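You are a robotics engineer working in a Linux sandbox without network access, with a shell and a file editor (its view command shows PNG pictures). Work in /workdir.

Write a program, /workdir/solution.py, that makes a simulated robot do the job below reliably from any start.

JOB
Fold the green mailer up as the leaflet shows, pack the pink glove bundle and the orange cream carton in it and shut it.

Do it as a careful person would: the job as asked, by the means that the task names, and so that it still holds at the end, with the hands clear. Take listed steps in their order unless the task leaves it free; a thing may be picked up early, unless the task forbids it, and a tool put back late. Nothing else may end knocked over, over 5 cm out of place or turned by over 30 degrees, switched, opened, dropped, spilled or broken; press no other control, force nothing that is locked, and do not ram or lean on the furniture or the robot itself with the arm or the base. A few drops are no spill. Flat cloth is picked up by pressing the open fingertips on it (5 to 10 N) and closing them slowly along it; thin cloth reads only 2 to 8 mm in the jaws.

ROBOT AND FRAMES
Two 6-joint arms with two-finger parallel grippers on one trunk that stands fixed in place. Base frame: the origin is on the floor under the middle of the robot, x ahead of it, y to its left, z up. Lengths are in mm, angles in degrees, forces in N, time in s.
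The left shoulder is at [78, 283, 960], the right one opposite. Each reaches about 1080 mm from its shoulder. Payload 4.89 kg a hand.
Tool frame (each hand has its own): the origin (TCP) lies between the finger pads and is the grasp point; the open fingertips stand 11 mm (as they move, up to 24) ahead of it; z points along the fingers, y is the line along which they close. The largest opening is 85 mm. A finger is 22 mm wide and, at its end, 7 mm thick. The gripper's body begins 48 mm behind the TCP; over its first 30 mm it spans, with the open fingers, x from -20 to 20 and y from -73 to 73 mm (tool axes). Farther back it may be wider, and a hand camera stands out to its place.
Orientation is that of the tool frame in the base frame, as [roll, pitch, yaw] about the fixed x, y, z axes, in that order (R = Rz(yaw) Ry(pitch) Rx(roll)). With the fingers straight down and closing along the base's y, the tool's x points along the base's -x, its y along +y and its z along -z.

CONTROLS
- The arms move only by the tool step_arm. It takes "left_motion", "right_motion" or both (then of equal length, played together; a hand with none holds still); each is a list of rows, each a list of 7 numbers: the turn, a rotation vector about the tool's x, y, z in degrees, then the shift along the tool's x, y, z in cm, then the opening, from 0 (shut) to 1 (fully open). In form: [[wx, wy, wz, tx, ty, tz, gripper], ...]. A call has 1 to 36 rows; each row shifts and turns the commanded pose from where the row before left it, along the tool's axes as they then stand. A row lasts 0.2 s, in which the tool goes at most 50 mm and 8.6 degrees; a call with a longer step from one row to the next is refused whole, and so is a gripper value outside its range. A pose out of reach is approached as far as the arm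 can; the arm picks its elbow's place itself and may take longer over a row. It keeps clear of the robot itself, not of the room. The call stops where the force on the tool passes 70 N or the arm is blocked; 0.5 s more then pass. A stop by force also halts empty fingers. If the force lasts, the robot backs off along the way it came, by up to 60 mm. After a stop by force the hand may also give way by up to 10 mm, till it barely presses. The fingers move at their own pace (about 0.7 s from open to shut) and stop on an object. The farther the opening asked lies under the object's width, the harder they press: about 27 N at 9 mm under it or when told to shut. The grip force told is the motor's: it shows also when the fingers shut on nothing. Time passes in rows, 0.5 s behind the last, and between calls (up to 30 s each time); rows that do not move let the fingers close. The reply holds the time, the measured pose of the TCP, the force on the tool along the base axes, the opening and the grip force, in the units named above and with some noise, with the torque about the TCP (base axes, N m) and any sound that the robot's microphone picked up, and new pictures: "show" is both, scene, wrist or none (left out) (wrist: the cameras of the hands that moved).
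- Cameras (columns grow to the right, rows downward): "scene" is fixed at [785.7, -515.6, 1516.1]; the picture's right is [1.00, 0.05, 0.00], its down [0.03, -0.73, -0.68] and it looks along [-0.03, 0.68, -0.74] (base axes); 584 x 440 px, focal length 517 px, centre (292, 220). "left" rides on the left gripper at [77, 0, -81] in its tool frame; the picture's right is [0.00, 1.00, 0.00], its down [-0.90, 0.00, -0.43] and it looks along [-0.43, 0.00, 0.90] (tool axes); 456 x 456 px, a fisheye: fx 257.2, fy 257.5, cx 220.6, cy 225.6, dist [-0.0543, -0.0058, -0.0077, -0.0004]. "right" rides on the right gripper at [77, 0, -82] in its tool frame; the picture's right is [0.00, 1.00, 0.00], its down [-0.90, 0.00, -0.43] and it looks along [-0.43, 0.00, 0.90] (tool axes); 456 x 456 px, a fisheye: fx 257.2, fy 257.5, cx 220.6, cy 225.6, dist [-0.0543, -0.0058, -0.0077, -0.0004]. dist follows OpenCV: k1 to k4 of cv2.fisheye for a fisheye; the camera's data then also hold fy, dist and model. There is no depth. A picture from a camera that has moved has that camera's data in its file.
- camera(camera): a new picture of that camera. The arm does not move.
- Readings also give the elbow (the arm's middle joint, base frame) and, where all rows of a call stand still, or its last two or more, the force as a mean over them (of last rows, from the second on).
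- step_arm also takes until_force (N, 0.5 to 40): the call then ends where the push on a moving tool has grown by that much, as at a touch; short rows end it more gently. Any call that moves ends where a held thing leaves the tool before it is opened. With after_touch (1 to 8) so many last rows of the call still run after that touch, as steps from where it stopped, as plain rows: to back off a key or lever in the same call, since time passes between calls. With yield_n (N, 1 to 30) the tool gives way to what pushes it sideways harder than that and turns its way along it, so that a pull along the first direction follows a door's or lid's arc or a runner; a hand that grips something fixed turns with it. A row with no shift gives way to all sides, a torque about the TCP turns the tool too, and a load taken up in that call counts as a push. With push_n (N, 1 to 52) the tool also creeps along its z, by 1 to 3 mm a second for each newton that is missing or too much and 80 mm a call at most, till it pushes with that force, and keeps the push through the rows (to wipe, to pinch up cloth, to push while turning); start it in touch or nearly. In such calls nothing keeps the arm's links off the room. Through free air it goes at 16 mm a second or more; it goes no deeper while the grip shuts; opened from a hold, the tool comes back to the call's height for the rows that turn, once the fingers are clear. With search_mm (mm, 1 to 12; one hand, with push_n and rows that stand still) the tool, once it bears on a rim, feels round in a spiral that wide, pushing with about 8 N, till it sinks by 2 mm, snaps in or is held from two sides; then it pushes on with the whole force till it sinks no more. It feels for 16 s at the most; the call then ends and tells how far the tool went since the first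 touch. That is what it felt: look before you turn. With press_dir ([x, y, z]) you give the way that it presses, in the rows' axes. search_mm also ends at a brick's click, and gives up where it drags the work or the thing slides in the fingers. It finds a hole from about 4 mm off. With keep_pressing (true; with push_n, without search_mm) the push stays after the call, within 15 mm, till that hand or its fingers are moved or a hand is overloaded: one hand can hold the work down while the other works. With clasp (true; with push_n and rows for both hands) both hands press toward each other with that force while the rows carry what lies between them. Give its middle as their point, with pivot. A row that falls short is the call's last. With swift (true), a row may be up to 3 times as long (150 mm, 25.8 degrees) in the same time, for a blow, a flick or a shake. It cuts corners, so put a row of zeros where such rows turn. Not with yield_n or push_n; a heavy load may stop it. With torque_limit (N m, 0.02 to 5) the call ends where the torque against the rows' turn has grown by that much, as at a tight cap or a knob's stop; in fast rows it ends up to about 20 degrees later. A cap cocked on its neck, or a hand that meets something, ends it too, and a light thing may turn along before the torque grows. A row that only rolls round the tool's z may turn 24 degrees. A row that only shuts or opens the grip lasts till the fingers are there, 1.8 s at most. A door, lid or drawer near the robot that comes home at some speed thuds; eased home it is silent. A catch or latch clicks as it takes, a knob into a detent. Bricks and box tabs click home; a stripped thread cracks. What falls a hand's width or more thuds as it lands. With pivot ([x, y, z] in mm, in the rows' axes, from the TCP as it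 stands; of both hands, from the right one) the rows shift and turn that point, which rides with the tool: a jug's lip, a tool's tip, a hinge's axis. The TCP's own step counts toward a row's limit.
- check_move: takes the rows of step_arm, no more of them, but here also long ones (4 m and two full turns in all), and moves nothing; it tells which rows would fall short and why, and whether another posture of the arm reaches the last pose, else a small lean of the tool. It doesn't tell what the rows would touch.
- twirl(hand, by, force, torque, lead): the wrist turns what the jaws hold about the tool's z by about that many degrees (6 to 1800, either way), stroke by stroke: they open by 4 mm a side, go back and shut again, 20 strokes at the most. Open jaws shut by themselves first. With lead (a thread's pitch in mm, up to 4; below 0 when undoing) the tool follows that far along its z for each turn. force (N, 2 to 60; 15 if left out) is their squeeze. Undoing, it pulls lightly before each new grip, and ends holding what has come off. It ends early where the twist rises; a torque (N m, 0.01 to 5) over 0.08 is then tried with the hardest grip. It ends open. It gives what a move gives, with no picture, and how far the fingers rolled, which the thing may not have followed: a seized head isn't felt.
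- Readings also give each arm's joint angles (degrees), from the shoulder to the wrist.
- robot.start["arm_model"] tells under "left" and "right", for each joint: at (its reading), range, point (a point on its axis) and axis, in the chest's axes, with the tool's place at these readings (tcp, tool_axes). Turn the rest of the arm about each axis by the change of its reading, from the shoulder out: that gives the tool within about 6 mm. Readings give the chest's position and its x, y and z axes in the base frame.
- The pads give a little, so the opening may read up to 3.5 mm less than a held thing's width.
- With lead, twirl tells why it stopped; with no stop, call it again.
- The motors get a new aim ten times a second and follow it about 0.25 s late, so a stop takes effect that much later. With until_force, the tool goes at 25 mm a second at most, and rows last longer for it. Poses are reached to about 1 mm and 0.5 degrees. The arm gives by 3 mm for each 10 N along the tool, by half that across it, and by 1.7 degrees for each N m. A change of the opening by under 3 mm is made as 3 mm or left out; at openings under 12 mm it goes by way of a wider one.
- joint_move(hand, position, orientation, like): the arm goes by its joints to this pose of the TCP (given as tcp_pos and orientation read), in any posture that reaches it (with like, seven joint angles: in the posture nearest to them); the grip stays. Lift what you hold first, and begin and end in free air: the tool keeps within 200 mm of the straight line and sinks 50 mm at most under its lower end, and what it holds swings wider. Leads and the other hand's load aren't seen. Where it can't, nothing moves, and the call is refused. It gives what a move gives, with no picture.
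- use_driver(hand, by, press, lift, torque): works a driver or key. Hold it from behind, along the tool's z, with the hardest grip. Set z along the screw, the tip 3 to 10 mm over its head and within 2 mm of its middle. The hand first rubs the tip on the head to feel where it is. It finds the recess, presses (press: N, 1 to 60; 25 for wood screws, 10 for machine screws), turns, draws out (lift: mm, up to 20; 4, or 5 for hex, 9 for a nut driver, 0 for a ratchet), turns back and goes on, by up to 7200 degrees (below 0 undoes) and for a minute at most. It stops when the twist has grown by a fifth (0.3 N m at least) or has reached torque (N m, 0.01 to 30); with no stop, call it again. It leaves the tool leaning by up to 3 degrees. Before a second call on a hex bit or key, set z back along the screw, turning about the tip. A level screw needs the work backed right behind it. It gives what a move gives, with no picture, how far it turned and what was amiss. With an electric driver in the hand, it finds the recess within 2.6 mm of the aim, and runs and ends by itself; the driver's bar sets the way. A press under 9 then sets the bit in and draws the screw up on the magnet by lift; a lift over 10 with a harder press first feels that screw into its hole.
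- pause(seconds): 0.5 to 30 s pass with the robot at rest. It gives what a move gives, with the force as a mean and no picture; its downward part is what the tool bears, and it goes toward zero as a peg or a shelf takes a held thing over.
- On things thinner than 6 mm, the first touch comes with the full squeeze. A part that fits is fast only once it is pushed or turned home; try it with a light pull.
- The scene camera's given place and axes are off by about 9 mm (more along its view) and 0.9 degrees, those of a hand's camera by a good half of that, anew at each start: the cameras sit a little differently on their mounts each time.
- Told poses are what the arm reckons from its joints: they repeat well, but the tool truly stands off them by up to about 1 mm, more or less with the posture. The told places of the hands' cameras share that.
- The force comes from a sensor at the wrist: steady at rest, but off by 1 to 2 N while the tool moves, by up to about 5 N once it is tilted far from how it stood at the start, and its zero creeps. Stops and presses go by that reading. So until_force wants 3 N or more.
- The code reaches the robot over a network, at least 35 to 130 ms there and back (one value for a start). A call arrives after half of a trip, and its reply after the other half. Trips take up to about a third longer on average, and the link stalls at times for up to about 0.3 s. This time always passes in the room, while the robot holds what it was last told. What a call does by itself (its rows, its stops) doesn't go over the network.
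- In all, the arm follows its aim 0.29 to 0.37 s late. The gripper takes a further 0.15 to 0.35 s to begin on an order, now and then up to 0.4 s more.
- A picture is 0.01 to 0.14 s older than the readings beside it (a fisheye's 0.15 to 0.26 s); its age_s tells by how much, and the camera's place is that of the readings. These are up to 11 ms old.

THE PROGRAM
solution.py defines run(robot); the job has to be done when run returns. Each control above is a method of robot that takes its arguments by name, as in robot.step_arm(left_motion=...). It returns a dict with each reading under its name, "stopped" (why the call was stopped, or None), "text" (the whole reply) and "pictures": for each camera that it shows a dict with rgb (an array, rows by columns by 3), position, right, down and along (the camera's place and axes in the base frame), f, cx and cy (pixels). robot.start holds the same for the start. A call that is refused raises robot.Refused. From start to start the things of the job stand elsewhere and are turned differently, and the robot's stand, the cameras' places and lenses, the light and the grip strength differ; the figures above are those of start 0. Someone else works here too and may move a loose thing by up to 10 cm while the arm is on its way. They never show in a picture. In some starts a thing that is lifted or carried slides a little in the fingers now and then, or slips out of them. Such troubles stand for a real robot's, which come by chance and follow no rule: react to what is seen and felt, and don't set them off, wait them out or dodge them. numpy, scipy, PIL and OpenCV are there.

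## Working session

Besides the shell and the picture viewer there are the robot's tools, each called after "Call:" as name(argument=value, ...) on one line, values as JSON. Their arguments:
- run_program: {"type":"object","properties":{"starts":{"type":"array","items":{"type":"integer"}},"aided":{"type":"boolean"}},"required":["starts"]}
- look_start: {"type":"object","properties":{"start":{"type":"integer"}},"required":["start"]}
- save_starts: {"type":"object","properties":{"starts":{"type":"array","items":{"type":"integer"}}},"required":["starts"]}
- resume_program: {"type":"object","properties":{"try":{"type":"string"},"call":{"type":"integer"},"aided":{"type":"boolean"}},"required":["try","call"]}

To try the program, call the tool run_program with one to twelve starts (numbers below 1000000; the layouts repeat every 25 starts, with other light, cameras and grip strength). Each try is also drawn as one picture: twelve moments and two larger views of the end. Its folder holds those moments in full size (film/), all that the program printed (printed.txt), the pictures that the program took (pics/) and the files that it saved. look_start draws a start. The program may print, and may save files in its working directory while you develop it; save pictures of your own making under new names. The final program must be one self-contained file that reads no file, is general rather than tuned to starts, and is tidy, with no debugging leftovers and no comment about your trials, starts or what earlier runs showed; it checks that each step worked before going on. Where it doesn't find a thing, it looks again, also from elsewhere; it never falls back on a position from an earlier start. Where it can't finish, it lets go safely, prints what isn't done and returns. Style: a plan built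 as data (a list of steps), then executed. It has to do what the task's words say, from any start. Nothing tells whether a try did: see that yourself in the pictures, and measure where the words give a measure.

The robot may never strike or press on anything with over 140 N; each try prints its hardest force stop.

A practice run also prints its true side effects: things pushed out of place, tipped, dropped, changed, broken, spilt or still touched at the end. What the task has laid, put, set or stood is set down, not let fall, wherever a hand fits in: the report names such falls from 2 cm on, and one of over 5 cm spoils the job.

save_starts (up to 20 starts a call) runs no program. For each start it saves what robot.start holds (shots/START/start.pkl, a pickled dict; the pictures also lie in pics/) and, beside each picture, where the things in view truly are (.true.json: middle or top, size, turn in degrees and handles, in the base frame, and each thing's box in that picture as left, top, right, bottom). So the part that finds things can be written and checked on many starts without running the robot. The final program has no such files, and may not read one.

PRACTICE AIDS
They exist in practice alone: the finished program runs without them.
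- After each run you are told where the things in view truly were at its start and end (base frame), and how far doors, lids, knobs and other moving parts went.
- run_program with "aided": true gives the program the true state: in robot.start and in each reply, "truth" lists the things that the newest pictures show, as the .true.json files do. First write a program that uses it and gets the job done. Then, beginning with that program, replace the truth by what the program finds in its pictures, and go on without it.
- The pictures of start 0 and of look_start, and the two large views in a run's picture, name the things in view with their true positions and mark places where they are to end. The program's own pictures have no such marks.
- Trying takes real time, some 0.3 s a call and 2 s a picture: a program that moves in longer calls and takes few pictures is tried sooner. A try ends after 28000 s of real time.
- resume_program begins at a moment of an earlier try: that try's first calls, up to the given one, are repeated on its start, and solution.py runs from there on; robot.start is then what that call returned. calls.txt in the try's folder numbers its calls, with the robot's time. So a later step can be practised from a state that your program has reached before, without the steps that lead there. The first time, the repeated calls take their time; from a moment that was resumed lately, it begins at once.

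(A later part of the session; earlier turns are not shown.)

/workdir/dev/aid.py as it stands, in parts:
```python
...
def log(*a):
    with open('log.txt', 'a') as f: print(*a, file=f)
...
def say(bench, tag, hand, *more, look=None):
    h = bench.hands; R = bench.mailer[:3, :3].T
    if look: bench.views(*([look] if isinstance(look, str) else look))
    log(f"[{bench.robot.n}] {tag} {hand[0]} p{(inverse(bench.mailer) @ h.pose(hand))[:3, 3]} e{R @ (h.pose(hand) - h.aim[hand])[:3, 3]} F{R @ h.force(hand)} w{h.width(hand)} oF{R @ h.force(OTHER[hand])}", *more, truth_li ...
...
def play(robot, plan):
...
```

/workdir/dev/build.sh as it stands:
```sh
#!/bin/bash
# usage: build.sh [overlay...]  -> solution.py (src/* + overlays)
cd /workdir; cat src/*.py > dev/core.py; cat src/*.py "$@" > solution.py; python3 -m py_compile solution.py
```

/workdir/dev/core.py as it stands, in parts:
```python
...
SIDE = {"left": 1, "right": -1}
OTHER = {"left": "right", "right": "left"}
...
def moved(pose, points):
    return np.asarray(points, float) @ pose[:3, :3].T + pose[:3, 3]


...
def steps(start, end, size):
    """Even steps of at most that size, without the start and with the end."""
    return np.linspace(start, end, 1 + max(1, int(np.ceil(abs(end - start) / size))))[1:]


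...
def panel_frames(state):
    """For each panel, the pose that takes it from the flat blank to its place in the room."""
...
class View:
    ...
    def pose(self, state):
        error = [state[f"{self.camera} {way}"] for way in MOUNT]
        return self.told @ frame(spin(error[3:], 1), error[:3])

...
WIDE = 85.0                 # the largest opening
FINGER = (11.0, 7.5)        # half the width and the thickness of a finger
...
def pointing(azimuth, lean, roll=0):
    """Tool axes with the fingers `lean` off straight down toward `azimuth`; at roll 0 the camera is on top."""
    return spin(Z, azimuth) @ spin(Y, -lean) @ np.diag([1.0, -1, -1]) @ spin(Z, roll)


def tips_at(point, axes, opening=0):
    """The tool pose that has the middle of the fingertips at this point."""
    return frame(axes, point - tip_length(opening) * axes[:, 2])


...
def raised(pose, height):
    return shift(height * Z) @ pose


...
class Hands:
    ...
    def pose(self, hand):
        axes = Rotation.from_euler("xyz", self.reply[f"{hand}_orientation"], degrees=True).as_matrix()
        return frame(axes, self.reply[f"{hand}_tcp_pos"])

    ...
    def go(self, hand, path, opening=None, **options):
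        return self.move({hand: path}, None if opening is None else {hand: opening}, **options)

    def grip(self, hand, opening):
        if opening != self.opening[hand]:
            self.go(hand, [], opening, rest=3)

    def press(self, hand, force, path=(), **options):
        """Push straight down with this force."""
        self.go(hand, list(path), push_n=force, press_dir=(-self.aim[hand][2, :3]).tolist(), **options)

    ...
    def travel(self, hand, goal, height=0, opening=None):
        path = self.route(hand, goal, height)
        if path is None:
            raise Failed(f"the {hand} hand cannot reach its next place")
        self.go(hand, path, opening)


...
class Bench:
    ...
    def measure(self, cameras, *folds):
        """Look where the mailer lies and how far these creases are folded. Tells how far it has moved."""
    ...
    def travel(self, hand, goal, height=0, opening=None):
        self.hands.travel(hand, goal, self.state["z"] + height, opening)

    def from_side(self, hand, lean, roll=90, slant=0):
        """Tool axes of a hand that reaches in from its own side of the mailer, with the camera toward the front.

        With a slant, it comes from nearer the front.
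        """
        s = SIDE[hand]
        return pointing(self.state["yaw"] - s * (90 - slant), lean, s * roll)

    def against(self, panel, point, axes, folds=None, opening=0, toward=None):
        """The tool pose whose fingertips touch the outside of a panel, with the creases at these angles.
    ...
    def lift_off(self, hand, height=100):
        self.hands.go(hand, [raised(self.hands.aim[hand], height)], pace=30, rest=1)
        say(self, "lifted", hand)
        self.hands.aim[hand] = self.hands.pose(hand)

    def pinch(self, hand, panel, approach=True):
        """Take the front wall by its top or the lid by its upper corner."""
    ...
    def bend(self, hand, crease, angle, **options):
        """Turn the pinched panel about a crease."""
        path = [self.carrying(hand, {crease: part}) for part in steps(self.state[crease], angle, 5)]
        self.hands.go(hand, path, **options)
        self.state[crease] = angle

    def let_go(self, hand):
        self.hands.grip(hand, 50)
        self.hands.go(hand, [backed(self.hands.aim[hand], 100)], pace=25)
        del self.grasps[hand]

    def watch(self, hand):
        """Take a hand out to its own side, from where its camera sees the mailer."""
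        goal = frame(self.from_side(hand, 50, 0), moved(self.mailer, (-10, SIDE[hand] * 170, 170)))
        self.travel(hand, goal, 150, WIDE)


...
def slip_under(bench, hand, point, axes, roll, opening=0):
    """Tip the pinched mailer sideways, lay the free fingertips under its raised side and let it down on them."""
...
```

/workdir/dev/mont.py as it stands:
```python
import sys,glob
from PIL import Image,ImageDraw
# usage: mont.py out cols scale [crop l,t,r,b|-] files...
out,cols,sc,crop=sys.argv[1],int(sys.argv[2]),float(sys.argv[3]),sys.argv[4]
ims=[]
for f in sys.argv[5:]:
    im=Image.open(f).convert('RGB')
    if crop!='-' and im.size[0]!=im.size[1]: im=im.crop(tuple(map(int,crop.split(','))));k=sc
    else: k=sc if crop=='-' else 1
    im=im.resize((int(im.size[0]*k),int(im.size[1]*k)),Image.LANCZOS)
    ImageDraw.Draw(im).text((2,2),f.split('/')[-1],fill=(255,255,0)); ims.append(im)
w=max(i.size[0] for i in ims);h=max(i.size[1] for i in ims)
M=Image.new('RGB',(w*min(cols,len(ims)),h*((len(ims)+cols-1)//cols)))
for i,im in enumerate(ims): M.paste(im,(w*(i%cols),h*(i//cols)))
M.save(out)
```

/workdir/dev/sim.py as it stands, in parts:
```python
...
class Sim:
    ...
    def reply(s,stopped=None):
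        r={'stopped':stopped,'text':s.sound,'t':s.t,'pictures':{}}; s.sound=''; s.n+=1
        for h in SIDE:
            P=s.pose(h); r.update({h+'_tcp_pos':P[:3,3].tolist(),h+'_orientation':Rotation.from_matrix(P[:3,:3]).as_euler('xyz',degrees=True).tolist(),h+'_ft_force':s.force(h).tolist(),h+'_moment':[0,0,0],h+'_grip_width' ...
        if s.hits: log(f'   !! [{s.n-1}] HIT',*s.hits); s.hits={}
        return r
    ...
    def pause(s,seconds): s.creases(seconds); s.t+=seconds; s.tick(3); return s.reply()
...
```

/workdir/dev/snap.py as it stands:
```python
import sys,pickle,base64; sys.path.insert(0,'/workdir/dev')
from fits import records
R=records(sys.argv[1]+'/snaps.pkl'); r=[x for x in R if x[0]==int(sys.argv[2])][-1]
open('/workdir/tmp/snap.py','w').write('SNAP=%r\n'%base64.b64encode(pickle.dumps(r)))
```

View /workdir/tmp/a.png

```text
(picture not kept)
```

```bash
cd /workdir; cat > dev/x2.py <<'EOF'
def hold_ears(bench, hand):
    hands, s = bench.hands, SIDE[hand]
    bench.bend(OTHER[hand], "back wall", 83)
    bench.measure(SIDE, "front wall", "back wall")
    axes = pointing(bench.state["yaw"], 35, 180)
    over = tips_at(moved(bench.mailer, (8, s * 84, 26)), axes)
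    bench.travel(hand, raised(over, 70), 150, 30)
    hands.go(hand, [over], pace=20, rest=1)
    hands.grip(hand, 0)
    say(bench, "ears", hand, look=SIDE)
    bench.let_go(OTHER[hand])
    bench.watch(OTHER[hand])
    bench.measure(SIDE, "front wall", "back wall")

def roll(bench, hand):
    hands, holder, s = bench.hands, OTHER[hand], SIDE[hand]
    outer, top, inner = (f"{hand} {name}" for name in ("outer wall", "wall top", "inner wall"))
    def raising(angle):
        axes = bench.from_side(hand, np.interp(angle, (10, 65), (55, 0)))
        end = (np.interp(angle, (45, 65), (-32, -15)), s * 218.6, 0)
        rim = moved(panel_frames({**bench.state, outer: angle})[inner], end)
        return tips_at(rim + axes @ (0, s * FINGER[1], 19), axes)
    def rolling(angle):
        folds = {outer: 91, top: angle / 2, inner: angle / 2}
        return bench.against(inner, (-15, s * 198), bench.from_side(hand, 0), folds, WIDE, -s * Y)
    slip_under(bench, hand, (-32, s * 198), bench.from_side(hand, 55), 9)
    say(bench, "under", hand)
    hands.go(hand, [*map(raising, steps(10, 65, 5))], pace=14, rest=1)
    hands.grip(hand, WIDE)
    hands.go(hand, [*map(rolling, steps(-10, 45, 10))], pace=8, rest=1)
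    say(bench, "roll 45", hand, look=hand)
    hands.press(holder, 18, rest=6, keep_pressing=True)
    say(bench, "pressed", holder, look=holder)
    hands.go(hand, [*map(rolling, steps(45, 100, 10))], pace=8, rest=1)
    say(bench, "roll 100", hand, look=hand)
    astride = tips_at(moved(bench.mailer, (-15, s * 85, 38)), bench.from_side(hand, 0), WIDE)
    hands.go(hand, [astride], pace=6, rest=1)
    say(bench, "astride", hand, look=hand)
    hands.grip(hand, 0)
    say(bench, "squeeze", hand, look=SIDE)
    hands.grip(hand, 40)
    say(bench, "eased", hand, look=SIDE)
    bench.state.update({outer: 90, top: 90, inner: 90})
    hands.grip(hand, 0)
    hands.go(holder, [raised(hands.aim[holder], 8)], pace=4, rest=1)
    say(bench, "unloaded", holder)
    hands.grip(holder, 30)
    bench.lift_off(holder)
    bench.watch(holder)
    bench.measure(SIDE, "front wall", "back wall")

def swap(bench):
    bench.let_go('left')
    bench.pinch('left', "lid")
def run(robot):
    play(robot, [(swap,), (hold_ears, 'right'), (roll, 'left'), (roll, 'right')])
EOF
dev/build.sh dev/aid.py tmp/snap.py dev/x2.py
```

```text
(no output)
```

Call:
resume_program(try="014_start14", call=169, aided=true)

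```text
start 14: the program ran to its end; ended at 460 s after 78 calls; force stops 0; side effects: mailer right side is still touched; mailer right inner is still touched; picture: runs/019_start14/film.png
truly, at the start (base frame, mm): green mailer middle [692.0, 109.0, 731.0], turned -53.0 degrees; pink glove bundle middle [896.0, -92.0, 743.0], turned -47.0 degrees; green mailer inside top [696.0, 112.0, 733.0], turned -53.0 degrees; orange cream carton middle [998.0, 5.0, 743.0], turned -47.0 degrees; green mailer left back ear middle [697.0, 249.0, 731.0], turned to 0.0 degrees (shut 90.0, open 0.0); green mailer left lid wing middle [773.0, 294.0, 731.0], turned to 0.0 degrees (shut 90.0, open 0.0); green mailer left wall top middle [600.0, 234.0, 731.0], turned to 0.0 degrees (shut 90.0, open 0.0); green mailer left outer wall middle [621.0, 206.0, 731.0], turned to -0.0 degrees (shut 90.0, open 0.0); green mailer left inner wall middle [580.0, 261.0, 731.0], turned to 0.0 degrees (shut 90.0, open 0.0); green mailer back wall middle [763.0, 162.0, 731.0], turned to -0.0 degrees (shut 90.0, open 0.0); green mailer lid middle [833.0, 213.0, 731.0], turned to -0.0 degrees (shut 90.0, open 0.0); green mailer tuck flap middle [899.0, 262.0, 731.0], turned to -0.0 degrees (shut 90.0, open 0.0); green mailer left front ear middle [557.0, 146.0, 731.0], turned to -0.0 degrees (shut 90.0, open 0.0); green mailer right lid wing middle [893.0, 133.0, 731.0], turned to 0.0 degrees (shut 90.0, open 0.0); green mailer right back ear middle [827.0, 72.0, 731.0], turned to 0.0 degrees (shut 90.0, open 0.0); green mailer front wall middle [622.0, 57.0, 731.0], turned to 0.0 degrees (shut 90.0, open 0.0)
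truly, at the end (base frame, mm): green mailer middle [639.0, 160.0, 732.0], turned -89.0 degrees; pink glove bundle middle [896.0, -92.0, 743.0], turned -47.0 degrees; green mailer inside top [643.0, 160.0, 733.0], turned -89.0 degrees; orange cream carton middle [998.0, 5.0, 743.0], turned -47.0 degrees; green mailer right inner wall middle [640.0, 78.0, 766.0], turned to 108.1 degrees (shut 90.0, open 0.0); green mailer right outer wall middle [640.0, 72.0, 764.0], turned to 89.9 degrees (shut 90.0, open 0.0); green mailer right wall top middle [640.0, 75.0, 796.0], turned to 72.0 degrees (shut 90.0, open 0.0); green mailer right front ear middle [605.0, 74.0, 765.0], turned to 89.5 degrees (shut 90.0, open 0.0); green mailer right back ear middle [673.0, 75.0, 763.0], turned to 89.5 degrees (shut 90.0, open 0.0); green mailer front wall middle [579.0, 159.0, 763.0], turned to 83.3 degrees (shut 90.0, open 0.0); green mailer right lid wing middle [701.0, 61.0, 850.0], turned to 0.2 degrees (shut 90.0, open 0.0); green mailer left lid wing middle [697.0, 261.0, 850.0], turned to 5.9 degrees (shut 90.0, open 0.0); green mailer back wall middle [697.0, 160.0, 763.0], turned to 87.3 degrees (shut 90.0, open 0.0); green mailer left wall top middle [638.0, 287.0, 784.0], turned to 37.7 degrees (shut 90.0, open 0.0); green mailer left inner wall middle [638.0, 258.0, 798.0], turned to 70.6 degrees (shut 90.0, open 0.0); green mailer lid middle [700.0, 161.0, 850.0], turned to 0.9 degrees (shut 90.0, open 0.0)
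truly, parts that move: green mailer left back ear turns from 90 (shut) to 0 (open) degrees: 0 at the start, 0 to 106.3 on the way, 89.5 at the end; green mailer left lid wing turns from 90 (shut) to 0 (open) degrees: 0 at the start, 0 to 6.1 on the way, 5.9 at the end; green mailer left wall top turns from 90 (shut) to 0 (open) degrees: 0 at the start, 0 to 72.5 on the way, 37.7 at the end; green mailer left outer wall turns from 90 (shut) to 0 (open) degrees: -0 at the start, -0 to 92.4 on the way, 89.2 at the end; green mailer left inner wall turns from 90 (shut) to 0 (open) degrees: 0 at the start, 0 to 117.7 on the way, 70.6 at the end; green mailer back wall turns from 90 (shut) to 0 (open) degrees: -0 at the start, -0 to 88 on the way, 87.3 at the end; green mailer lid turns from 90 (shut) to 0 (open) degrees: -0 at the start, -0 to 1.3 on the way, 0.9 at the end; green mailer tuck flap turns from 90 (shut) to 0 (open) degrees: -0 at the start, -0 to -0 on the way, 0 at the end
```

```bash
cd /workdir; d=$(ls -d runs/* | tail -1); cut -c1-250 $d/log.txt; ls $d/pics/*.png | wc -l
```

```text
[174] pinched l p[ 97.9  69.2 158.8] e[-0.7 -0.8 -0.8] F[ 1.  -1.7  3.8] w2.9 oF[-3.1  0.8  2. ] 
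== [174] t=364 done swap
[178] seen 637.0,158.8,730.1 y0.4 fw=79.1 bw=82.5 misfit 0.001 0.022 0.001 TRUE 637,160,732 y0 t0 bw=82 lbe=93 lfe=94 llw=2 rbe=91 rfe=94
[183] ears r p[ -6.7 -83.8  45.1] e[-0.8  0.2 -0.8] F[-0.5 -1.   0.2] w2.9 oF[ 1.8 -2.1  4. ] TRUE 637,160,732 y0 t0 bw=82 fw=79 lbe=93 llw=2 rbe=90 rfe=90
[189] seen 637.1,160.1,730.1 y0.2 fw=79.6 bw=82.6 misfit 0.003 0.006 0.019 TRUE 637,160,732 y0 t0 bw=82 fw=79 lbe=93 lfe=94 llw=6 rbe=90 rfe=90
== [189] t=380 done hold_ears right
[192] tipped r p[ -6.3 -93.5  65.7] e[-0.7  0.6 -0.3] F[-0.7 -0.9 -0.7] w2.9 oF[ 1.7 -2.6  3.3] TRUE 637,157,766 y0 t9 bw=82 fw=79 rbe=90 rfe=90
[194] under l p[-32.8 217.   27.5] e[-0.8 -0.8 -0.5] F[ 1.9 -1.   2. ] w0.0 oF[-0.8 -0.7 -0.5] 
[198] roll 45 l p[-15.7 104.3 111.4] e[-0.7 -0.5 -0.8] F[-0.5  2.4  1.4] w85.3 oF[ 0.1 -2.5 -1.1] TRUE 637,159,732 y0 t0 bw=82 fw=79 lbe=106 lfe=102 liw=13 llw=6 low=92 lwt=25 rbe=91 rfe=91
[200] pressed r p[ -6.7 -83.7  44.1] e[0. 0. 0.] F[-3.8 -2.8 16.8] w3.2 oF[0.8 2.3 1.2] TRUE 637,159,732 y1 t0 bw=82 fw=80 lbe=106 lfe=101 liw=13 llw=6 low=92 lwt=25 rbe=92 rfe=92
[202] roll 100 l p[-16.2  87.9  74.5] e[-1.2 -0.7  0.4] F[1.1 0.5 4.1] w85.7 oF[-3.7 -2.7 17. ] TRUE 637,159,731 y1 t0 bw=83 fw=80 lbe=104 lfe=101 liw=22 llw=6 low=92 lwt=72 rbe=92 rfe=92
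[204] astride l p[-16.7  84.5  49.4] e[-1.7 -0.5  0.4] F[ 1.2 -1.4  3.6] w85.7 oF[-3.6 -2.8 17.2] TRUE 637,159,731 y1 t0 bw=84 fw=80 lbe=96 lfe=97 liw=59 low=91 lwt=69 rbe=92 rfe=92
[207] squeeze l p[-16.6  86.3  48.6] e[-1.6  1.3 -0.4] F[1.7 4.5 1.5] w9.4 oF[-4.1 -1.5 16.7] TRUE 638,161,732 y1 t0 bw=85 fw=81 lbe=90 lfe=90 liw=112 low=90 lwt=68 rbe=90 rfe=90
[210] eased l p[-16.7  86.2  49.4] e[-1.7  1.2  0.4] F[-0.2 -1.4  1.7] w40.3 oF[-5.7 -1.8 16.9] TRUE 638,161,731 y1 t0 fw=82 lbe=90 lfe=89 liw=98 llw=6 low=89 lwt=60 rbe=90 rfe=90
[212] unloaded r p[ -6.9 -83.8  39.5] e[ -0.2  -0.1 -12.6] F[-0.8 -0.1  2.4] w3.2 oF[ 0.6 -1.4  1.3] 
[214] lifted r p[ -4.9 -84.2 137.8] e[  1.8  -0.5 -14.3] F[-0.6 -0.3 -0.6] w29.9 oF[-0.3 -0.2  1.1] 
[218] seen 638.2,161.7,730.1 y0.5 fw=82.3 bw=88.9 misfit 0.003 0.031 0.001 TRUE 638,161,732 y1 t0 bw=88 fw=82 lbe=90 lfe=90 liw=118 llw=6 low=90 lwt=62 rbe=90 rfe=90
== [218] t=421 done roll left
[221] tipped l p[-16.8  92.3  49.4] e[-1.1  1.  -0. ] F[0.7 0.1 0.9] w9.4 oF[-3.8  1.9  2.7] TRUE 638,163,747 y1 t9 bw=88 fw=82 lfe=90 liw=118 llw=6 low=90 lwt=62 rfe=90
[223] under r p[ -30.8 -218.2   28.3] e[ 1.2 -0.4  0.3] F[-3.1  1.2  1.9] w0.0 oF[0.2 0.8 0.3] 
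[227] roll 45 r p[ -14.8 -104.8  112.4] e[ 0.2 -0.   0.2] F[-0.  -2.3  0.1] w85.3 oF[0.1 1.5 1.2] TRUE 638,161,732 y1 t0 fw=82 lbe=90 lfe=90 liw=118 low=90 lwt=62 rbe=90 rfe=90 riw=13 row=90 rwt=28
[229] pressed l p[-16.7  85.1  47.9] e[0. 0. 0.] F[-5.1  1.8 18.3] w9.4 oF[ 0.3 -2.1  0.1] TRUE 638,161,732 y1 t0 fw=82 lbe=90 lfe=90 liw=118 low=90 lwt=62 rbe=90 rfe=90 riw=13 row=90 rwt=29
[231] roll 100 r p[-14.7 -89.   75.3] e[ 0.3 -0.4  1.2] F[ 0.9 -0.4  2.9] w85.7 oF[-3.6  1.1 18.3] TRUE 639,161,731 y1 t0 fw=83 lbe=90 lfe=90 liw=118 low=90 lwt=62 rbe=90 rfe=90 riw=17 row=90 rwt=77
[233] astride r p[-15.2 -85.4  49.7] e[-0.2 -0.4  0.7] F[0.1 0.3 2.3] w85.7 oF[-4.8  1.5 18.7] TRUE 639,161,731 y1 t0 fw=83 lbe=90 lfe=90 liw=117 low=90 lwt=62 rbe=90 rfe=90 riw=40 row=90 rwt=85
[236] squeeze r p[-14.2 -86.5  50.3] e[ 0.8 -1.5  1.3] F[ 0.8 -1.6  3.1] w9.4 oF[-0.1 -3.8 19.9] TRUE 639,160,731 y1 t0 fw=84 lbe=90 lfe=90 liw=117 low=90 lwt=62 rbe=90 rfe=90 riw=108 row=90 rwt=72
[239] eased r p[-14.  -86.6  49.8] e[ 1.  -1.6  0.8] F[0.2 0.3 0.1] w40.0 oF[-0.4 -2.7 16.5] TRUE 639,160,732 y0 t0 fw=84 lbe=90 lfe=90 liw=117 low=90 lwt=63 rbe=90 rfe=90 riw=107 row=90 rwt=72
[241] unloaded l p[-16.9  84.1  47.5] e[-0.2 -1.  -8.4] F[ 0.9 -3.3  1.3] w9.4 oF[-1.2  2.7 -0.2] 
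[243] lifted l p[-17.1  84.5 147.3] e[-0.4 -0.6 -8.6] F[-0.2  0.2  0.4] w29.9 oF[-0.5  0.1  0. ] 
[247] seen 638.8,159.2,730.1 y0.8 fw=84.7 bw=87.7 misfit 0.036 0.097 0.011 TRUE 639,160,732 y1 t0 bw=87 fw=83 liw=71 llw=6 lwt=38 rbe=90 rfe=90 riw=108 row=90 rwt=72
== [247] t=460 done roll right
33
```

```bash
cd /workdir; d=runs/019_start14; sed -n '232,240p' $d/calls.txt | cut -c1-300; grep -il "click" -r $d --include=*.txt --include=*.json; ls $d/pics/*.png | tail -9 | xargs -n1 basename | tr '\n' ' '; python3 dev/mont.py tmp/a.png 3 1.2 - $(ls $d/pics/*.png | tail -5) $d/film/11*
```

```text
232 444.7 s step_arm
233 444.8 s camera
234 446.9 s step_arm
235 447.0 s camera
236 447.1 s camera
237 449.4 s step_arm
238 449.5 s camera
239 449.5 s camera
240 451.5 s step_arm
264_right.png 267_right.png 269_left.png 270_right.png 272_left.png 273_right.png 279_scene.png 280_left.png 281_right.png 
```

View /workdir/tmp/a.png

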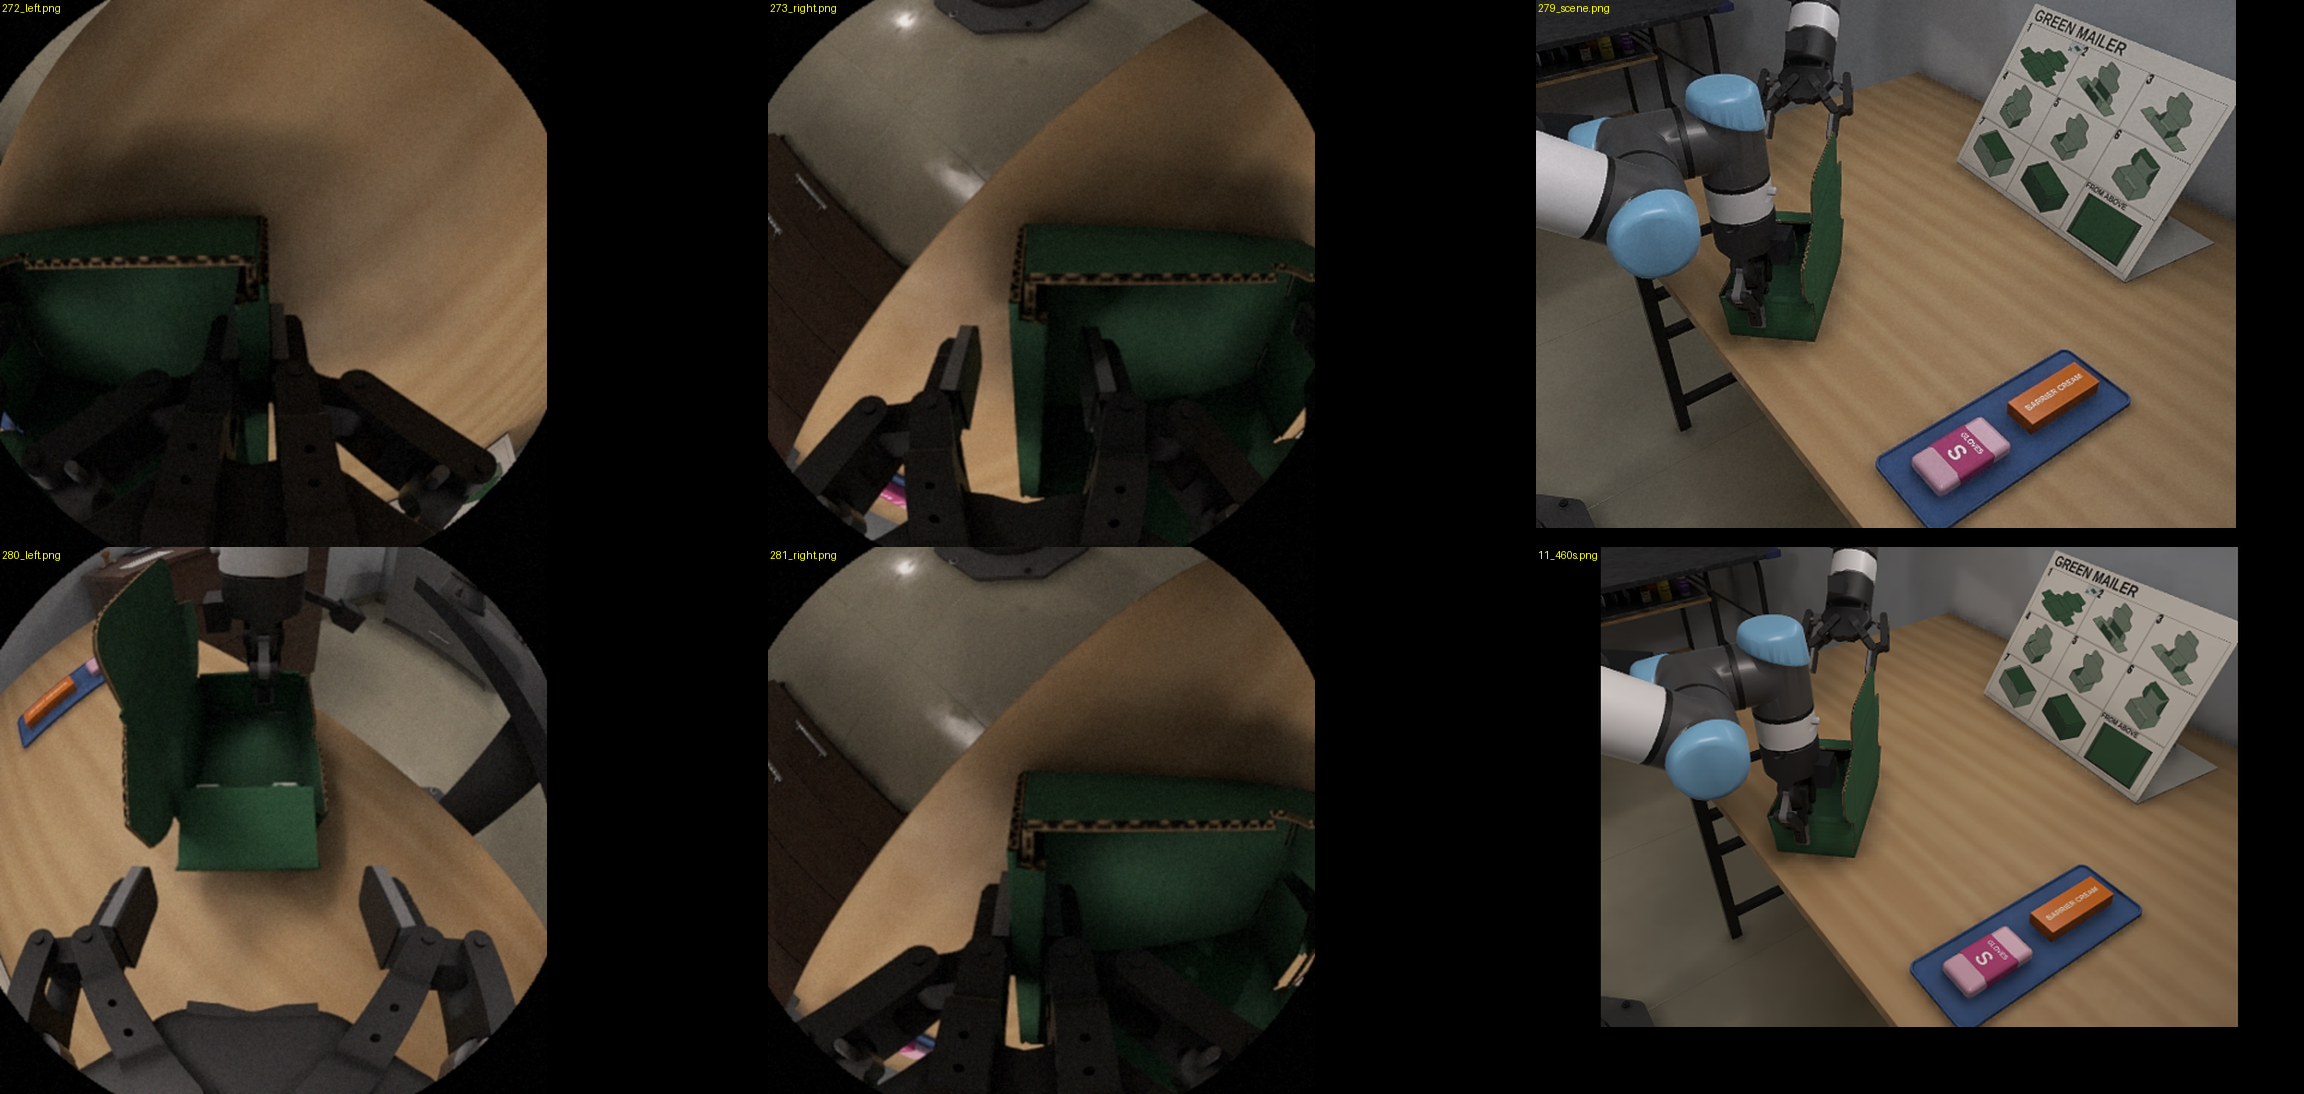

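```bash
cd /workdir; python3 - <<'EOF'
s=open('dev/x2.py').read()
s=s.replace('''    hands.press(holder, 18, rest=6, keep_pressing=True)
    say(bench, "pressed", holder, look=holder)
''','''    for f in (28, 38):
        hands.press(holder, f, rest=8, keep_pressing=True)
        say(bench, "pressed", holder, look=holder)
''')
s=s.replace('''    say(bench, "squeeze", hand, look=SIDE)
    hands.grip(hand, 40)
    say(bench, "eased", hand, look=SIDE)
    bench.state.update({outer: 90, top: 90, inner: 90})
    hands.grip(hand, 0)
''','''    log([k for k in hands.reply if not k.startswith(('left', 'right'))], [l[:100] for l in hands.reply['text'].split('\\n') if not l.startswith(('left', 'right', 'chest'))])
    say(bench, "squeeze", hand, look=hand)
    hands.grip(hand, 40)
    say(bench, "eased", hand, look=hand)
    bench.state.update({outer: 90, top: 90, inner: 90})
    hands.go(hand, [raised(astride, 60)])
    hands.grip(hand, 0)
    hands.go(hand, [raised(astride, 46)])
    for f in (15, 30):
        hands.press(hand, f, rest=6)
        log([l[:100] for l in hands.reply['text'].split('\\n') if not l.startswith(('left', 'right', 'chest'))])
        say(bench, "top pressed", hand, look=hand)
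    hands.go(hand, [raised(astride, 60)])
    hands.grip(hand, 40)
    hands.go(hand, [astride])
    hands.grip(hand, 0)
''').replace('say(bench, "ears", hand, look=SIDE)','say(bench, "ears", hand)').replace('''    bench.watch(OTHER[hand])
    bench.measure(SIDE, "front wall", "back wall")
''','''    bench.watch(OTHER[hand])
''').replace('say(bench, "roll 45", hand, look=hand)','')
open('dev/x2.py','w').write(s)
EOF
dev/build.sh dev/aid.py tmp/snap.py dev/x2.py
```

```text
(no output)
```

Call:
resume_program(try="014_start14", call=169, aided=true)

```text
start 14: the program ran to its end; ended at 431 s after 50 calls; force stops 0; side effects: mailer left front ear is still touched; mailer left inner is still touched; picture: runs/020_start14/film.png
truly, at the start (base frame, mm): green mailer middle [692.0, 109.0, 731.0], turned -53.0 degrees; pink glove bundle middle [896.0, -92.0, 743.0], turned -47.0 degrees; green mailer inside top [696.0, 112.0, 733.0], turned -53.0 degrees; orange cream carton middle [998.0, 5.0, 743.0], turned -47.0 degrees; green mailer left back ear middle [697.0, 249.0, 731.0], turned to 0.0 degrees (shut 90.0, open 0.0); green mailer left lid wing middle [773.0, 294.0, 731.0], turned to 0.0 degrees (shut 90.0, open 0.0); green mailer left wall top middle [600.0, 234.0, 731.0], turned to 0.0 degrees (shut 90.0, open 0.0); green mailer left outer wall middle [621.0, 206.0, 731.0], turned to -0.0 degrees (shut 90.0, open 0.0); green mailer left inner wall middle [580.0, 261.0, 731.0], turned to 0.0 degrees (shut 90.0, open 0.0); green mailer back wall middle [763.0, 162.0, 731.0], turned to -0.0 degrees (shut 90.0, open 0.0); green mailer lid middle [833.0, 213.0, 731.0], turned to -0.0 degrees (shut 90.0, open 0.0); green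 mailer tuck flap middle [899.0, 262.0, 731.0], turned to -0.0 degrees (shut 90.0, open 0.0); green mailer left front ear middle [557.0, 146.0, 731.0], turned to -0.0 degrees (shut 90.0, open 0.0); green mailer right lid wing middle [893.0, 133.0, 731.0], turned to 0.0 degrees (shut 90.0, open 0.0); green mailer right back ear middle [827.0, 72.0, 731.0], turned to 0.0 degrees (shut 90.0, open 0.0); green mailer front wall middle [622.0, 57.0, 731.0], turned to 0.0 degrees (shut 90.0, open 0.0)
truly, at the end (base frame, mm): green mailer middle [635.0, 160.0, 731.0], turned -88.0 degrees; pink glove bundle middle [896.0, -92.0, 743.0], turned -47.0 degrees; green mailer inside top [639.0, 160.0, 733.0], turned -88.0 degrees; orange cream carton middle [998.0, 5.0, 743.0], turned -47.0 degrees; green mailer left front ear middle [602.0, 243.0, 761.0], turned to 91.4 degrees (shut 90.0, open 0.0); green mailer left outer wall middle [631.0, 279.0, 736.0], turned to 8.3 degrees (shut 90.0, open 0.0); green mailer left inner wall middle [631.0, 292.0, 765.0], turned to 100.3 degrees (shut 90.0, open 0.0); green mailer left back ear middle [670.0, 245.0, 766.0], turned to 91.8 degrees (shut 90.0, open 0.0); green mailer left wall top middle [630.0, 313.0, 743.0], turned to 31.4 degrees (shut 90.0, open 0.0); green mailer right lid wing middle [719.0, 62.0, 847.0], turned to 0.2 degrees (shut 90.0, open 0.0); green mailer right front ear middle [607.0, 75.0, 761.0], turned to 91.2 degrees (shut 90.0, open 0.0); green mailer right back ear middle [676.0, 77.0, 766.0], turned to 91.0 degrees (shut 90.0, open 0.0); green mailer front wall middle [579.0, 158.0, 763.0], turned to 91.2 degrees (shut 90.0, open 0.0); green mailer back wall middle [698.0, 162.0, 763.0], turned to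 78.6 degrees (shut 90.0, open 0.0); green mailer right outer wall middle [639.0, 40.0, 732.0], turned to 0.0 degrees (shut 90.0, open 0.0); green mailer lid middle [716.0, 162.0, 847.0], turned to -1.3 degrees (shut 90.0, open 0.0)
truly, parts that move: green mailer left back ear turns from 90 (shut) to 0 (open) degrees: 0 at the start, 0 to 106.2 on the way, 91.8 at the end; green mailer left lid wing turns from 90 (shut) to 0 (open) degrees: 0 at the start, -8.5 to 6.1 on the way, -1.6 at the end; green mailer left wall top turns from 90 (shut) to 0 (open) degrees: 0 at the start, 0 to 50.8 on the way, 31.4 at the end; green mailer left outer wall turns from 90 (shut) to 0 (open) degrees: -0 at the start, -0.2 to 92.5 on the way, 8.3 at the end; green mailer left inner wall turns from 90 (shut) to 0 (open) degrees: 0 at the start, 0 to 126.6 on the way, 100.3 at the end; green mailer back wall turns from 90 (shut) to 0 (open) degrees: -0 at the start, -0 to 92.4 on the way, 78.6 at the end; green mailer lid turns from 90 (shut) to 0 (open) degrees: -0 at the start, -1.3 to 1.4 on the way, -1.3 at the end; green mailer tuck flap turns from 90 (shut) to 0 (open) degrees: -0 at the start, -0 to -0 on the way, 0 at the end
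```

```bash
cd /workdir; d=$(ls -d runs/* | tail -1); cut -c1-250 $d/log.txt; ls $d/pics/*.png | wc -l
```

```text
[174] pinched l p[ 97.6  69.1 158.9] e[-1.  -0.9 -0.7] F[ 0.5 -1.8  3.8] w2.9 oF[-3.  1.  2.] 
== [174] t=364 done swap
[178] seen 636.4,157.8,730.1 y0.2 fw=79.1 bw=82.6 misfit 0.002 0.013 0.002 TRUE 637,159,732 y0 t0 bw=82 lbe=93 lfe=94 llw=2 rbe=91 rfe=94
[181] ears r p[ -6.  -83.4  44.6] e[-0.1  0.6 -1.3] F[ 0.2 -0.8 -0.2] w3.2 oF[ 2.  -2.6  3.7] 
== [184] t=380 done hold_ears right
[187] tipped r p[ -6.1 -92.   65.6] e[-0.2  0.8 -0.7] F[-1.2 -0.9 -0.9] w2.9 oF[ 1.7 -1.8  3.6] TRUE 637,156,766 y0 t9 bw=82 fw=79 rbe=90 rfe=90
[189] under l p[-32.2 216.9  27.6] e[-0.2 -1.  -0.4] F[ 2.7 -0.7  2.2] w0.0 oF[-0.5 -1.2  0.6] 
[194] pressed r p[ -8.1 -82.1  39.3] e[0. 0. 0.] F[-8.5 -4.1 23.5] w3.2 oF[0.5 1.9 0.7] TRUE 636,158,732 y1 t0 bw=87 fw=81 lbe=104 lfe=94 liw=13 llw=6 low=91 lwt=28 rbe=92 rfe=92
[196] pressed r p[ -7.  -82.1  29.7] e[0. 0. 0.] F[-6.4 -6.3 33.2] w3.2 oF[0.6 1.6 1.1] TRUE 636,158,731 y1 t0 bw=92 fw=90 lbe=94 lfe=94 liw=13 llw=-8 low=90 lwt=29 rbe=92 rfe=92
[198] roll 100 l p[-16.1  87.2  75.6] e[-1.1 -1.5  1.5] F[ 1.5 -0.5  4.8] w86.0 oF[-5.3 -6.2 37.6] TRUE 636,158,731 y1 t0 bw=92 fw=91 lbe=93 lfe=94 liw=68 llw=-3 low=90 lwt=29 rbe=92 rfe=92
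[200] astride l p[-16.3  83.9  49.6] e[-1.3 -1.1  0.6] F[ 0.2 -0.3  4.3] w86.0 oF[-4.7 -5.7 37.1] TRUE 636,158,731 y1 t0 bw=92 fw=91 lbe=93 lfe=94 liw=99 llw=-3 low=90 lwt=29 rbe=92 rfe=92
['stopped', 'text', 't', 'chest position', 'chest axes', 'truth', 'pictures'] ['t: 408.1']
[202] squeeze l p[-16.6  85.2  48.3] e[-1.6  0.2 -0.7] F[-0.2  1.7  1.1] w10.4 oF[-4.4 -5.4 37. ] TRUE 636,159,732 y1 t0 bw=92 fw=91 lbe=90 lfe=90 liw=126 llw=-3 low=91 lwt=51 rbe=92 rfe=92
[204] eased l p[-15.8  83.9  49. ] e[-0.8 -1.1 -0. ] F[ 0.3 -0.7  0.6] w40.0 oF[-3.2 -4.4 37.3] TRUE 636,159,732 y1 t0 bw=92 fw=91 lbe=90 lfe=90 liw=113 llw=-2 low=90 lwt=43 rbe=92 rfe=92
   [208] stopped stopped in row 1 (left hand): the held thing left the tool; the commanded pose is now the measured one
['t: 417.7']
[210] top pressed l p[-14.5  84.6  87.3] e[0. 0. 0.] F[-0.4  0.  13.5] w0.0 oF[-1.7 -0.4 38.4] TRUE 636,159,731 y1 t0 bw=92 fw=91 lbe=90 lfe=91 liw=96 low=31 lwt=33 rbe=91 rfe=92
['t: 419.6']
[212] top pressed l p[-14.4  84.8  85.3] e[0. 0. 0.] F[-2.6  0.9 29. ] w0.0 oF[ 0.3 -0.8 36.4] TRUE 636,159,731 y1 t0 bw=92 fw=91 lbe=91 lfe=91 liw=96 low=30 lwt=33 rbe=91 rfe=92
[217] unloaded r p[ -5.7 -81.2  28.5] e[ 1.3  0.9 -9.2] F[-0.5  0.5 22.9] w3.2 oF[-0.6  0.   3.5] 
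Traceback (most recent call last):
  File "solution.py", line 946, in play
    step(bench, *args); snapshot(bench)
    ~~~~^^^^^^^^^^^^^^
  File "solution.py", line 1010, in roll
    bench.lift_off(holder)
    ~~~~~~~~~~~~~~^^^^^^^^
  File "solution.py", line 623, in lift_off
    self.hands.go(hand, [raised(self.hands.aim[hand], height)], pace=30, rest=1)
    ~~~~~~~~~~~~~^^^^^^^^^^^^^^^^^^^^^^^^^^^^^^^^^^^^^^^^^^^^^^^^^^^^^^^^^^^^^^^
  File "solution.py", line 517, in go
    return self.move({hand: path}, None if opening is None else {hand: opening}, **options)
           ~~~~~~~~~^^^^^^^^^^^^^^^^^^^^^^^^^^^^^^^^^^^^^^^^^^^^^^^^^^^^^^^^^^^^^^^^^^^^^^^
  File "solution.py", line 511, in move
    raise Failed(stopped or "a hand fell short of its aim")
<run_path>.Failed: a hand fell short of its aim

13
```

```bash
cd /workdir
cp dev/x2.py dev/x2_roll.py; python3 dev/snap.py runs/019_start14 218; cat > dev/x2.py <<'EOF'
def exp(bench):
    hands, hand, s = bench.hands, 'right', -1
    for h in SIDE: hands.aim[h] = hands.pose(h)
    hands.opening.update(left=0, right=40)
    astride = tips_at(moved(bench.mailer, (-10, s * 85, 38)), bench.from_side(hand, 0), WIDE)
    hands.go(hand, [raised(astride, 60)])
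    say(bench, "up", hand, look=hand)
    hands.grip(hand, 0)
    hands.go(hand, [raised(astride, 46)])
    say(bench, "over", hand, look='left')
    for f in (6, 12, 20, 30, 40):
        hands.press(hand, f, rest=6)
        log([l[:100] for l in hands.reply['text'].split('\n') if not l.startswith(('left', 'right', 'chest'))])
        say(bench, "top pressed", hand, look=hand)
    hands.go(hand, [raised(astride, 80)])
    bench.robot.pause(seconds=5)
    say(bench, "end", hand, look=SIDE)
def run(robot):
    play(robot, [(exp,)])
EOF
dev/build.sh dev/aid.py tmp/snap.py dev/x2.py
```

```text
(no output)
```

Call:
resume_program(try="019_start14", call=239, aided=true)

```text
start 14: the program ran to its end; ended at 465 s after 16 calls; force stops 0; side effects: mailer left side is still touched; mailer left inner is still touched; picture: runs/021_start14/film.png
truly, at the start (base frame, mm): green mailer middle [692.0, 109.0, 731.0], turned -53.0 degrees; pink glove bundle middle [896.0, -92.0, 743.0], turned -47.0 degrees; green mailer inside top [696.0, 112.0, 733.0], turned -53.0 degrees; orange cream carton middle [998.0, 5.0, 743.0], turned -47.0 degrees; green mailer left back ear middle [697.0, 249.0, 731.0], turned to 0.0 degrees (shut 90.0, open 0.0); green mailer left lid wing middle [773.0, 294.0, 731.0], turned to 0.0 degrees (shut 90.0, open 0.0); green mailer left wall top middle [600.0, 234.0, 731.0], turned to 0.0 degrees (shut 90.0, open 0.0); green mailer left outer wall middle [621.0, 206.0, 731.0], turned to -0.0 degrees (shut 90.0, open 0.0); green mailer left inner wall middle [580.0, 261.0, 731.0], turned to 0.0 degrees (shut 90.0, open 0.0); green mailer back wall middle [763.0, 162.0, 731.0], turned to -0.0 degrees (shut 90.0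, open 0.0); green mailer lid middle [833.0, 213.0, 731.0], turned to -0.0 degrees (shut 90.0, open 0.0); green mailer tuck flap middle [899.0, 262.0, 731.0], turned to -0.0 degrees (shut 90.0, open 0.0); green mailer left front ear middle [557.0, 146.0, 731.0], turned to -0.0 degrees (shut 90.0, open 0.0); green mailer right lid wing middle [893.0, 133.0, 731.0], turned to 0.0 degrees (shut 90.0, open 0.0); green mailer right back ear middle [827.0, 72.0, 731.0], turned to 0.0 degrees (shut 90.0, open 0.0); green mailer front wall middle [622.0, 57.0, 731.0], turned to 0.0 degrees (shut 90.0, open 0.0)
truly, at the end (base frame, mm): green mailer middle [639.0, 160.0, 732.0], turned -90.0 degrees; pink glove bundle middle [896.0, -92.0, 743.0], turned -47.0 degrees; green mailer inside top [643.0, 160.0, 733.0], turned -90.0 degrees; orange cream carton middle [998.0, 5.0, 743.0], turned -47.0 degrees; green mailer left inner wall middle [639.0, 242.0, 766.0], turned to 115.9 degrees (shut 90.0, open 0.0); green mailer left front ear middle [604.0, 245.0, 764.0], turned to 89.8 degrees (shut 90.0, open 0.0); green mailer left outer wall middle [638.0, 248.0, 763.0], turned to 90.2 degrees (shut 90.0, open 0.0); green mailer left wall top middle [639.0, 245.0, 796.0], turned to 63.9 degrees (shut 90.0, open 0.0); green mailer right wall top middle [640.0, 75.0, 795.0], turned to 92.9 degrees (shut 90.0, open 0.0); green mailer left back ear middle [671.0, 246.0, 763.0], turned to 89.8 degrees (shut 90.0, open 0.0); green mailer right lid wing middle [701.0, 61.0, 850.0], turned to 0.2 degrees (shut 90.0, open 0.0); green mailer right outer wall middle [640.0, 72.0, 763.0], turned to 89.5 degrees (shut 90.0, open 0.0); green mailer right inner wall middle [640.0, 79.0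, 763.0], turned to 86.4 degrees (shut 90.0, open 0.0); green mailer right front ear middle [606.0, 75.0, 764.0], turned to 89.5 degrees (shut 90.0, open 0.0); green mailer right back ear middle [673.0, 75.0, 763.0], turned to 89.5 degrees (shut 90.0, open 0.0); green mailer front wall middle [580.0, 160.0, 763.0], turned to 85.1 degrees (shut 90.0, open 0.0)
truly, parts that move: green mailer left back ear turns from 90 (shut) to 0 (open) degrees: 0 at the start, 0 to 106.3 on the way, 89.8 at the end; green mailer left lid wing turns from 90 (shut) to 0 (open) degrees: 0 at the start, 0 to 6.1 on the way, 5.9 at the end; green mailer left wall top turns from 90 (shut) to 0 (open) degrees: 0 at the start, 0 to 72.5 on the way, 63.9 at the end; green mailer left outer wall turns from 90 (shut) to 0 (open) degrees: -0 at the start, -0 to 92.4 on the way, 90.2 at the end; green mailer left inner wall turns from 90 (shut) to 0 (open) degrees: 0 at the start, 0 to 117.7 on the way, 115.9 at the end; green mailer back wall turns from 90 (shut) to 0 (open) degrees: -0 at the start, -0 to 88 on the way, 87.9 at the end; green mailer lid turns from 90 (shut) to 0 (open) degrees: -0 at the start, -0 to 1.3 on the way, 1.2 at the end; green mailer tuck flap turns from 90 (shut) to 0 (open) degrees: -0 at the start, -0 to -0 on the way, 0 at the end
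```

```bash
cd /workdir; d=$(ls -d runs/* | tail -1); cut -c1-250 $d/log.txt; python3 dev/mont.py tmp/a.png 3 1.2 - $(ls $d/pics/*left.png | tail -2) $d/film/11*
```

```text
[220] up r p[-11.4 -83.9 108.6] e[-1.4  1.1 -0.4] F[0.7 0.1 0.1] w40.0 oF[-0.  -2.4 15.7] TRUE 639,160,732 y0 t0 fw=84 lbe=90 lfe=90 liw=117 low=90 lwt=63 rbe=90 rfe=90 riw=107 row=90 rwt=72
[223] over r p[-11.3 -83.6  94.9] e[-1.3  1.4 -0.1] F[-0.3  0.2 -0.3] w0.0 oF[-1. -1. 17.] TRUE 639,160,732 y0 t0 fw=84 lbe=90 lfe=90 liw=117 low=90 lwt=63 rbe=90 rfe=90 riw=107 row=90 rwt=72
   [224]  heard: click, click
['t: 455.6', 'heard: click, click']
[225] top pressed r p[-10.9 -83.5  90.6] e[0. 0. 0.] F[-0.3 -0.2  5.3] w0.0 oF[-1.6 -0.8 20.2] TRUE 639,160,731 y0 t0 fw=84 lbe=90 lfe=90 liw=117 low=90 lwt=63 rbe=90 rfe=90 riw=99 row=90 rwt=80
['t: 457.6']
[227] top pressed r p[-10.9 -83.3  90.4] e[0. 0. 0.] F[-1.9  0.3 11.3] w0.0 oF[-1.1 -1.  19.4] TRUE 639,160,731 y0 t0 fw=84 lbe=90 lfe=90 liw=117 low=90 lwt=63 rbe=90 rfe=90 riw=99 row=90 rwt=80
['t: 459.6']
[229] top pressed r p[-10.9 -82.6  89.6] e[0. 0. 0.] F[-3.8  0.3 20.5] w0.0 oF[-0.4 -0.9 18.6] TRUE 639,160,731 y0 t0 fw=85 lbe=90 lfe=90 liw=116 low=90 lwt=63 rbe=90 rfe=90 riw=95 row=90 rwt=86
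['t: 461.6']
[231] top pressed r p[-10.7 -82.5  88.9] e[0. 0. 0.] F[-6.1  0.8 29.3] w0.0 oF[ 0.3 -0.6 19.1] TRUE 639,160,731 y0 t0 fw=85 lbe=90 lfe=90 liw=116 low=90 lwt=64 rbe=90 rfe=90 riw=88 row=90 rwt=92
['t: 463.6']
[233] top pressed r p[-10.6 -82.4  88.7] e[0. 0. 0.] F[-8.5 -0.8 39.6] w0.0 oF[ 0.9 -0.5 18.6] TRUE 639,160,731 y0 t0 fw=85 lbe=90 lfe=90 liw=116 low=90 lwt=64 rbe=90 rfe=90 riw=86 row=90 rwt=94
Traceback (most recent call last):
  File "solution.py", line 946, in play
    step(bench, *args); snapshot(bench)
    ~~~~^^^^^^^^^^^^^^
  File "solution.py", line 966, in exp
    hands.go(hand, [raised(astride, 80)])
    ~~~~~~~~^^^^^^^^^^^^^^^^^^^^^^^^^^^^^
  File "solution.py", line 517, in go
    return self.move({hand: path}, None if opening is None else {hand: opening}, **options)
           ~~~~~~~~~^^^^^^^^^^^^^^^^^^^^^^^^^^^^^^^^^^^^^^^^^^^^^^^^^^^^^^^^^^^^^^^^^^^^^^^
  File "solution.py", line 511, in move
    raise Failed(stopped or "a hand fell short of its aim")
<run_path>.Failed: a hand fell short of its aim
```

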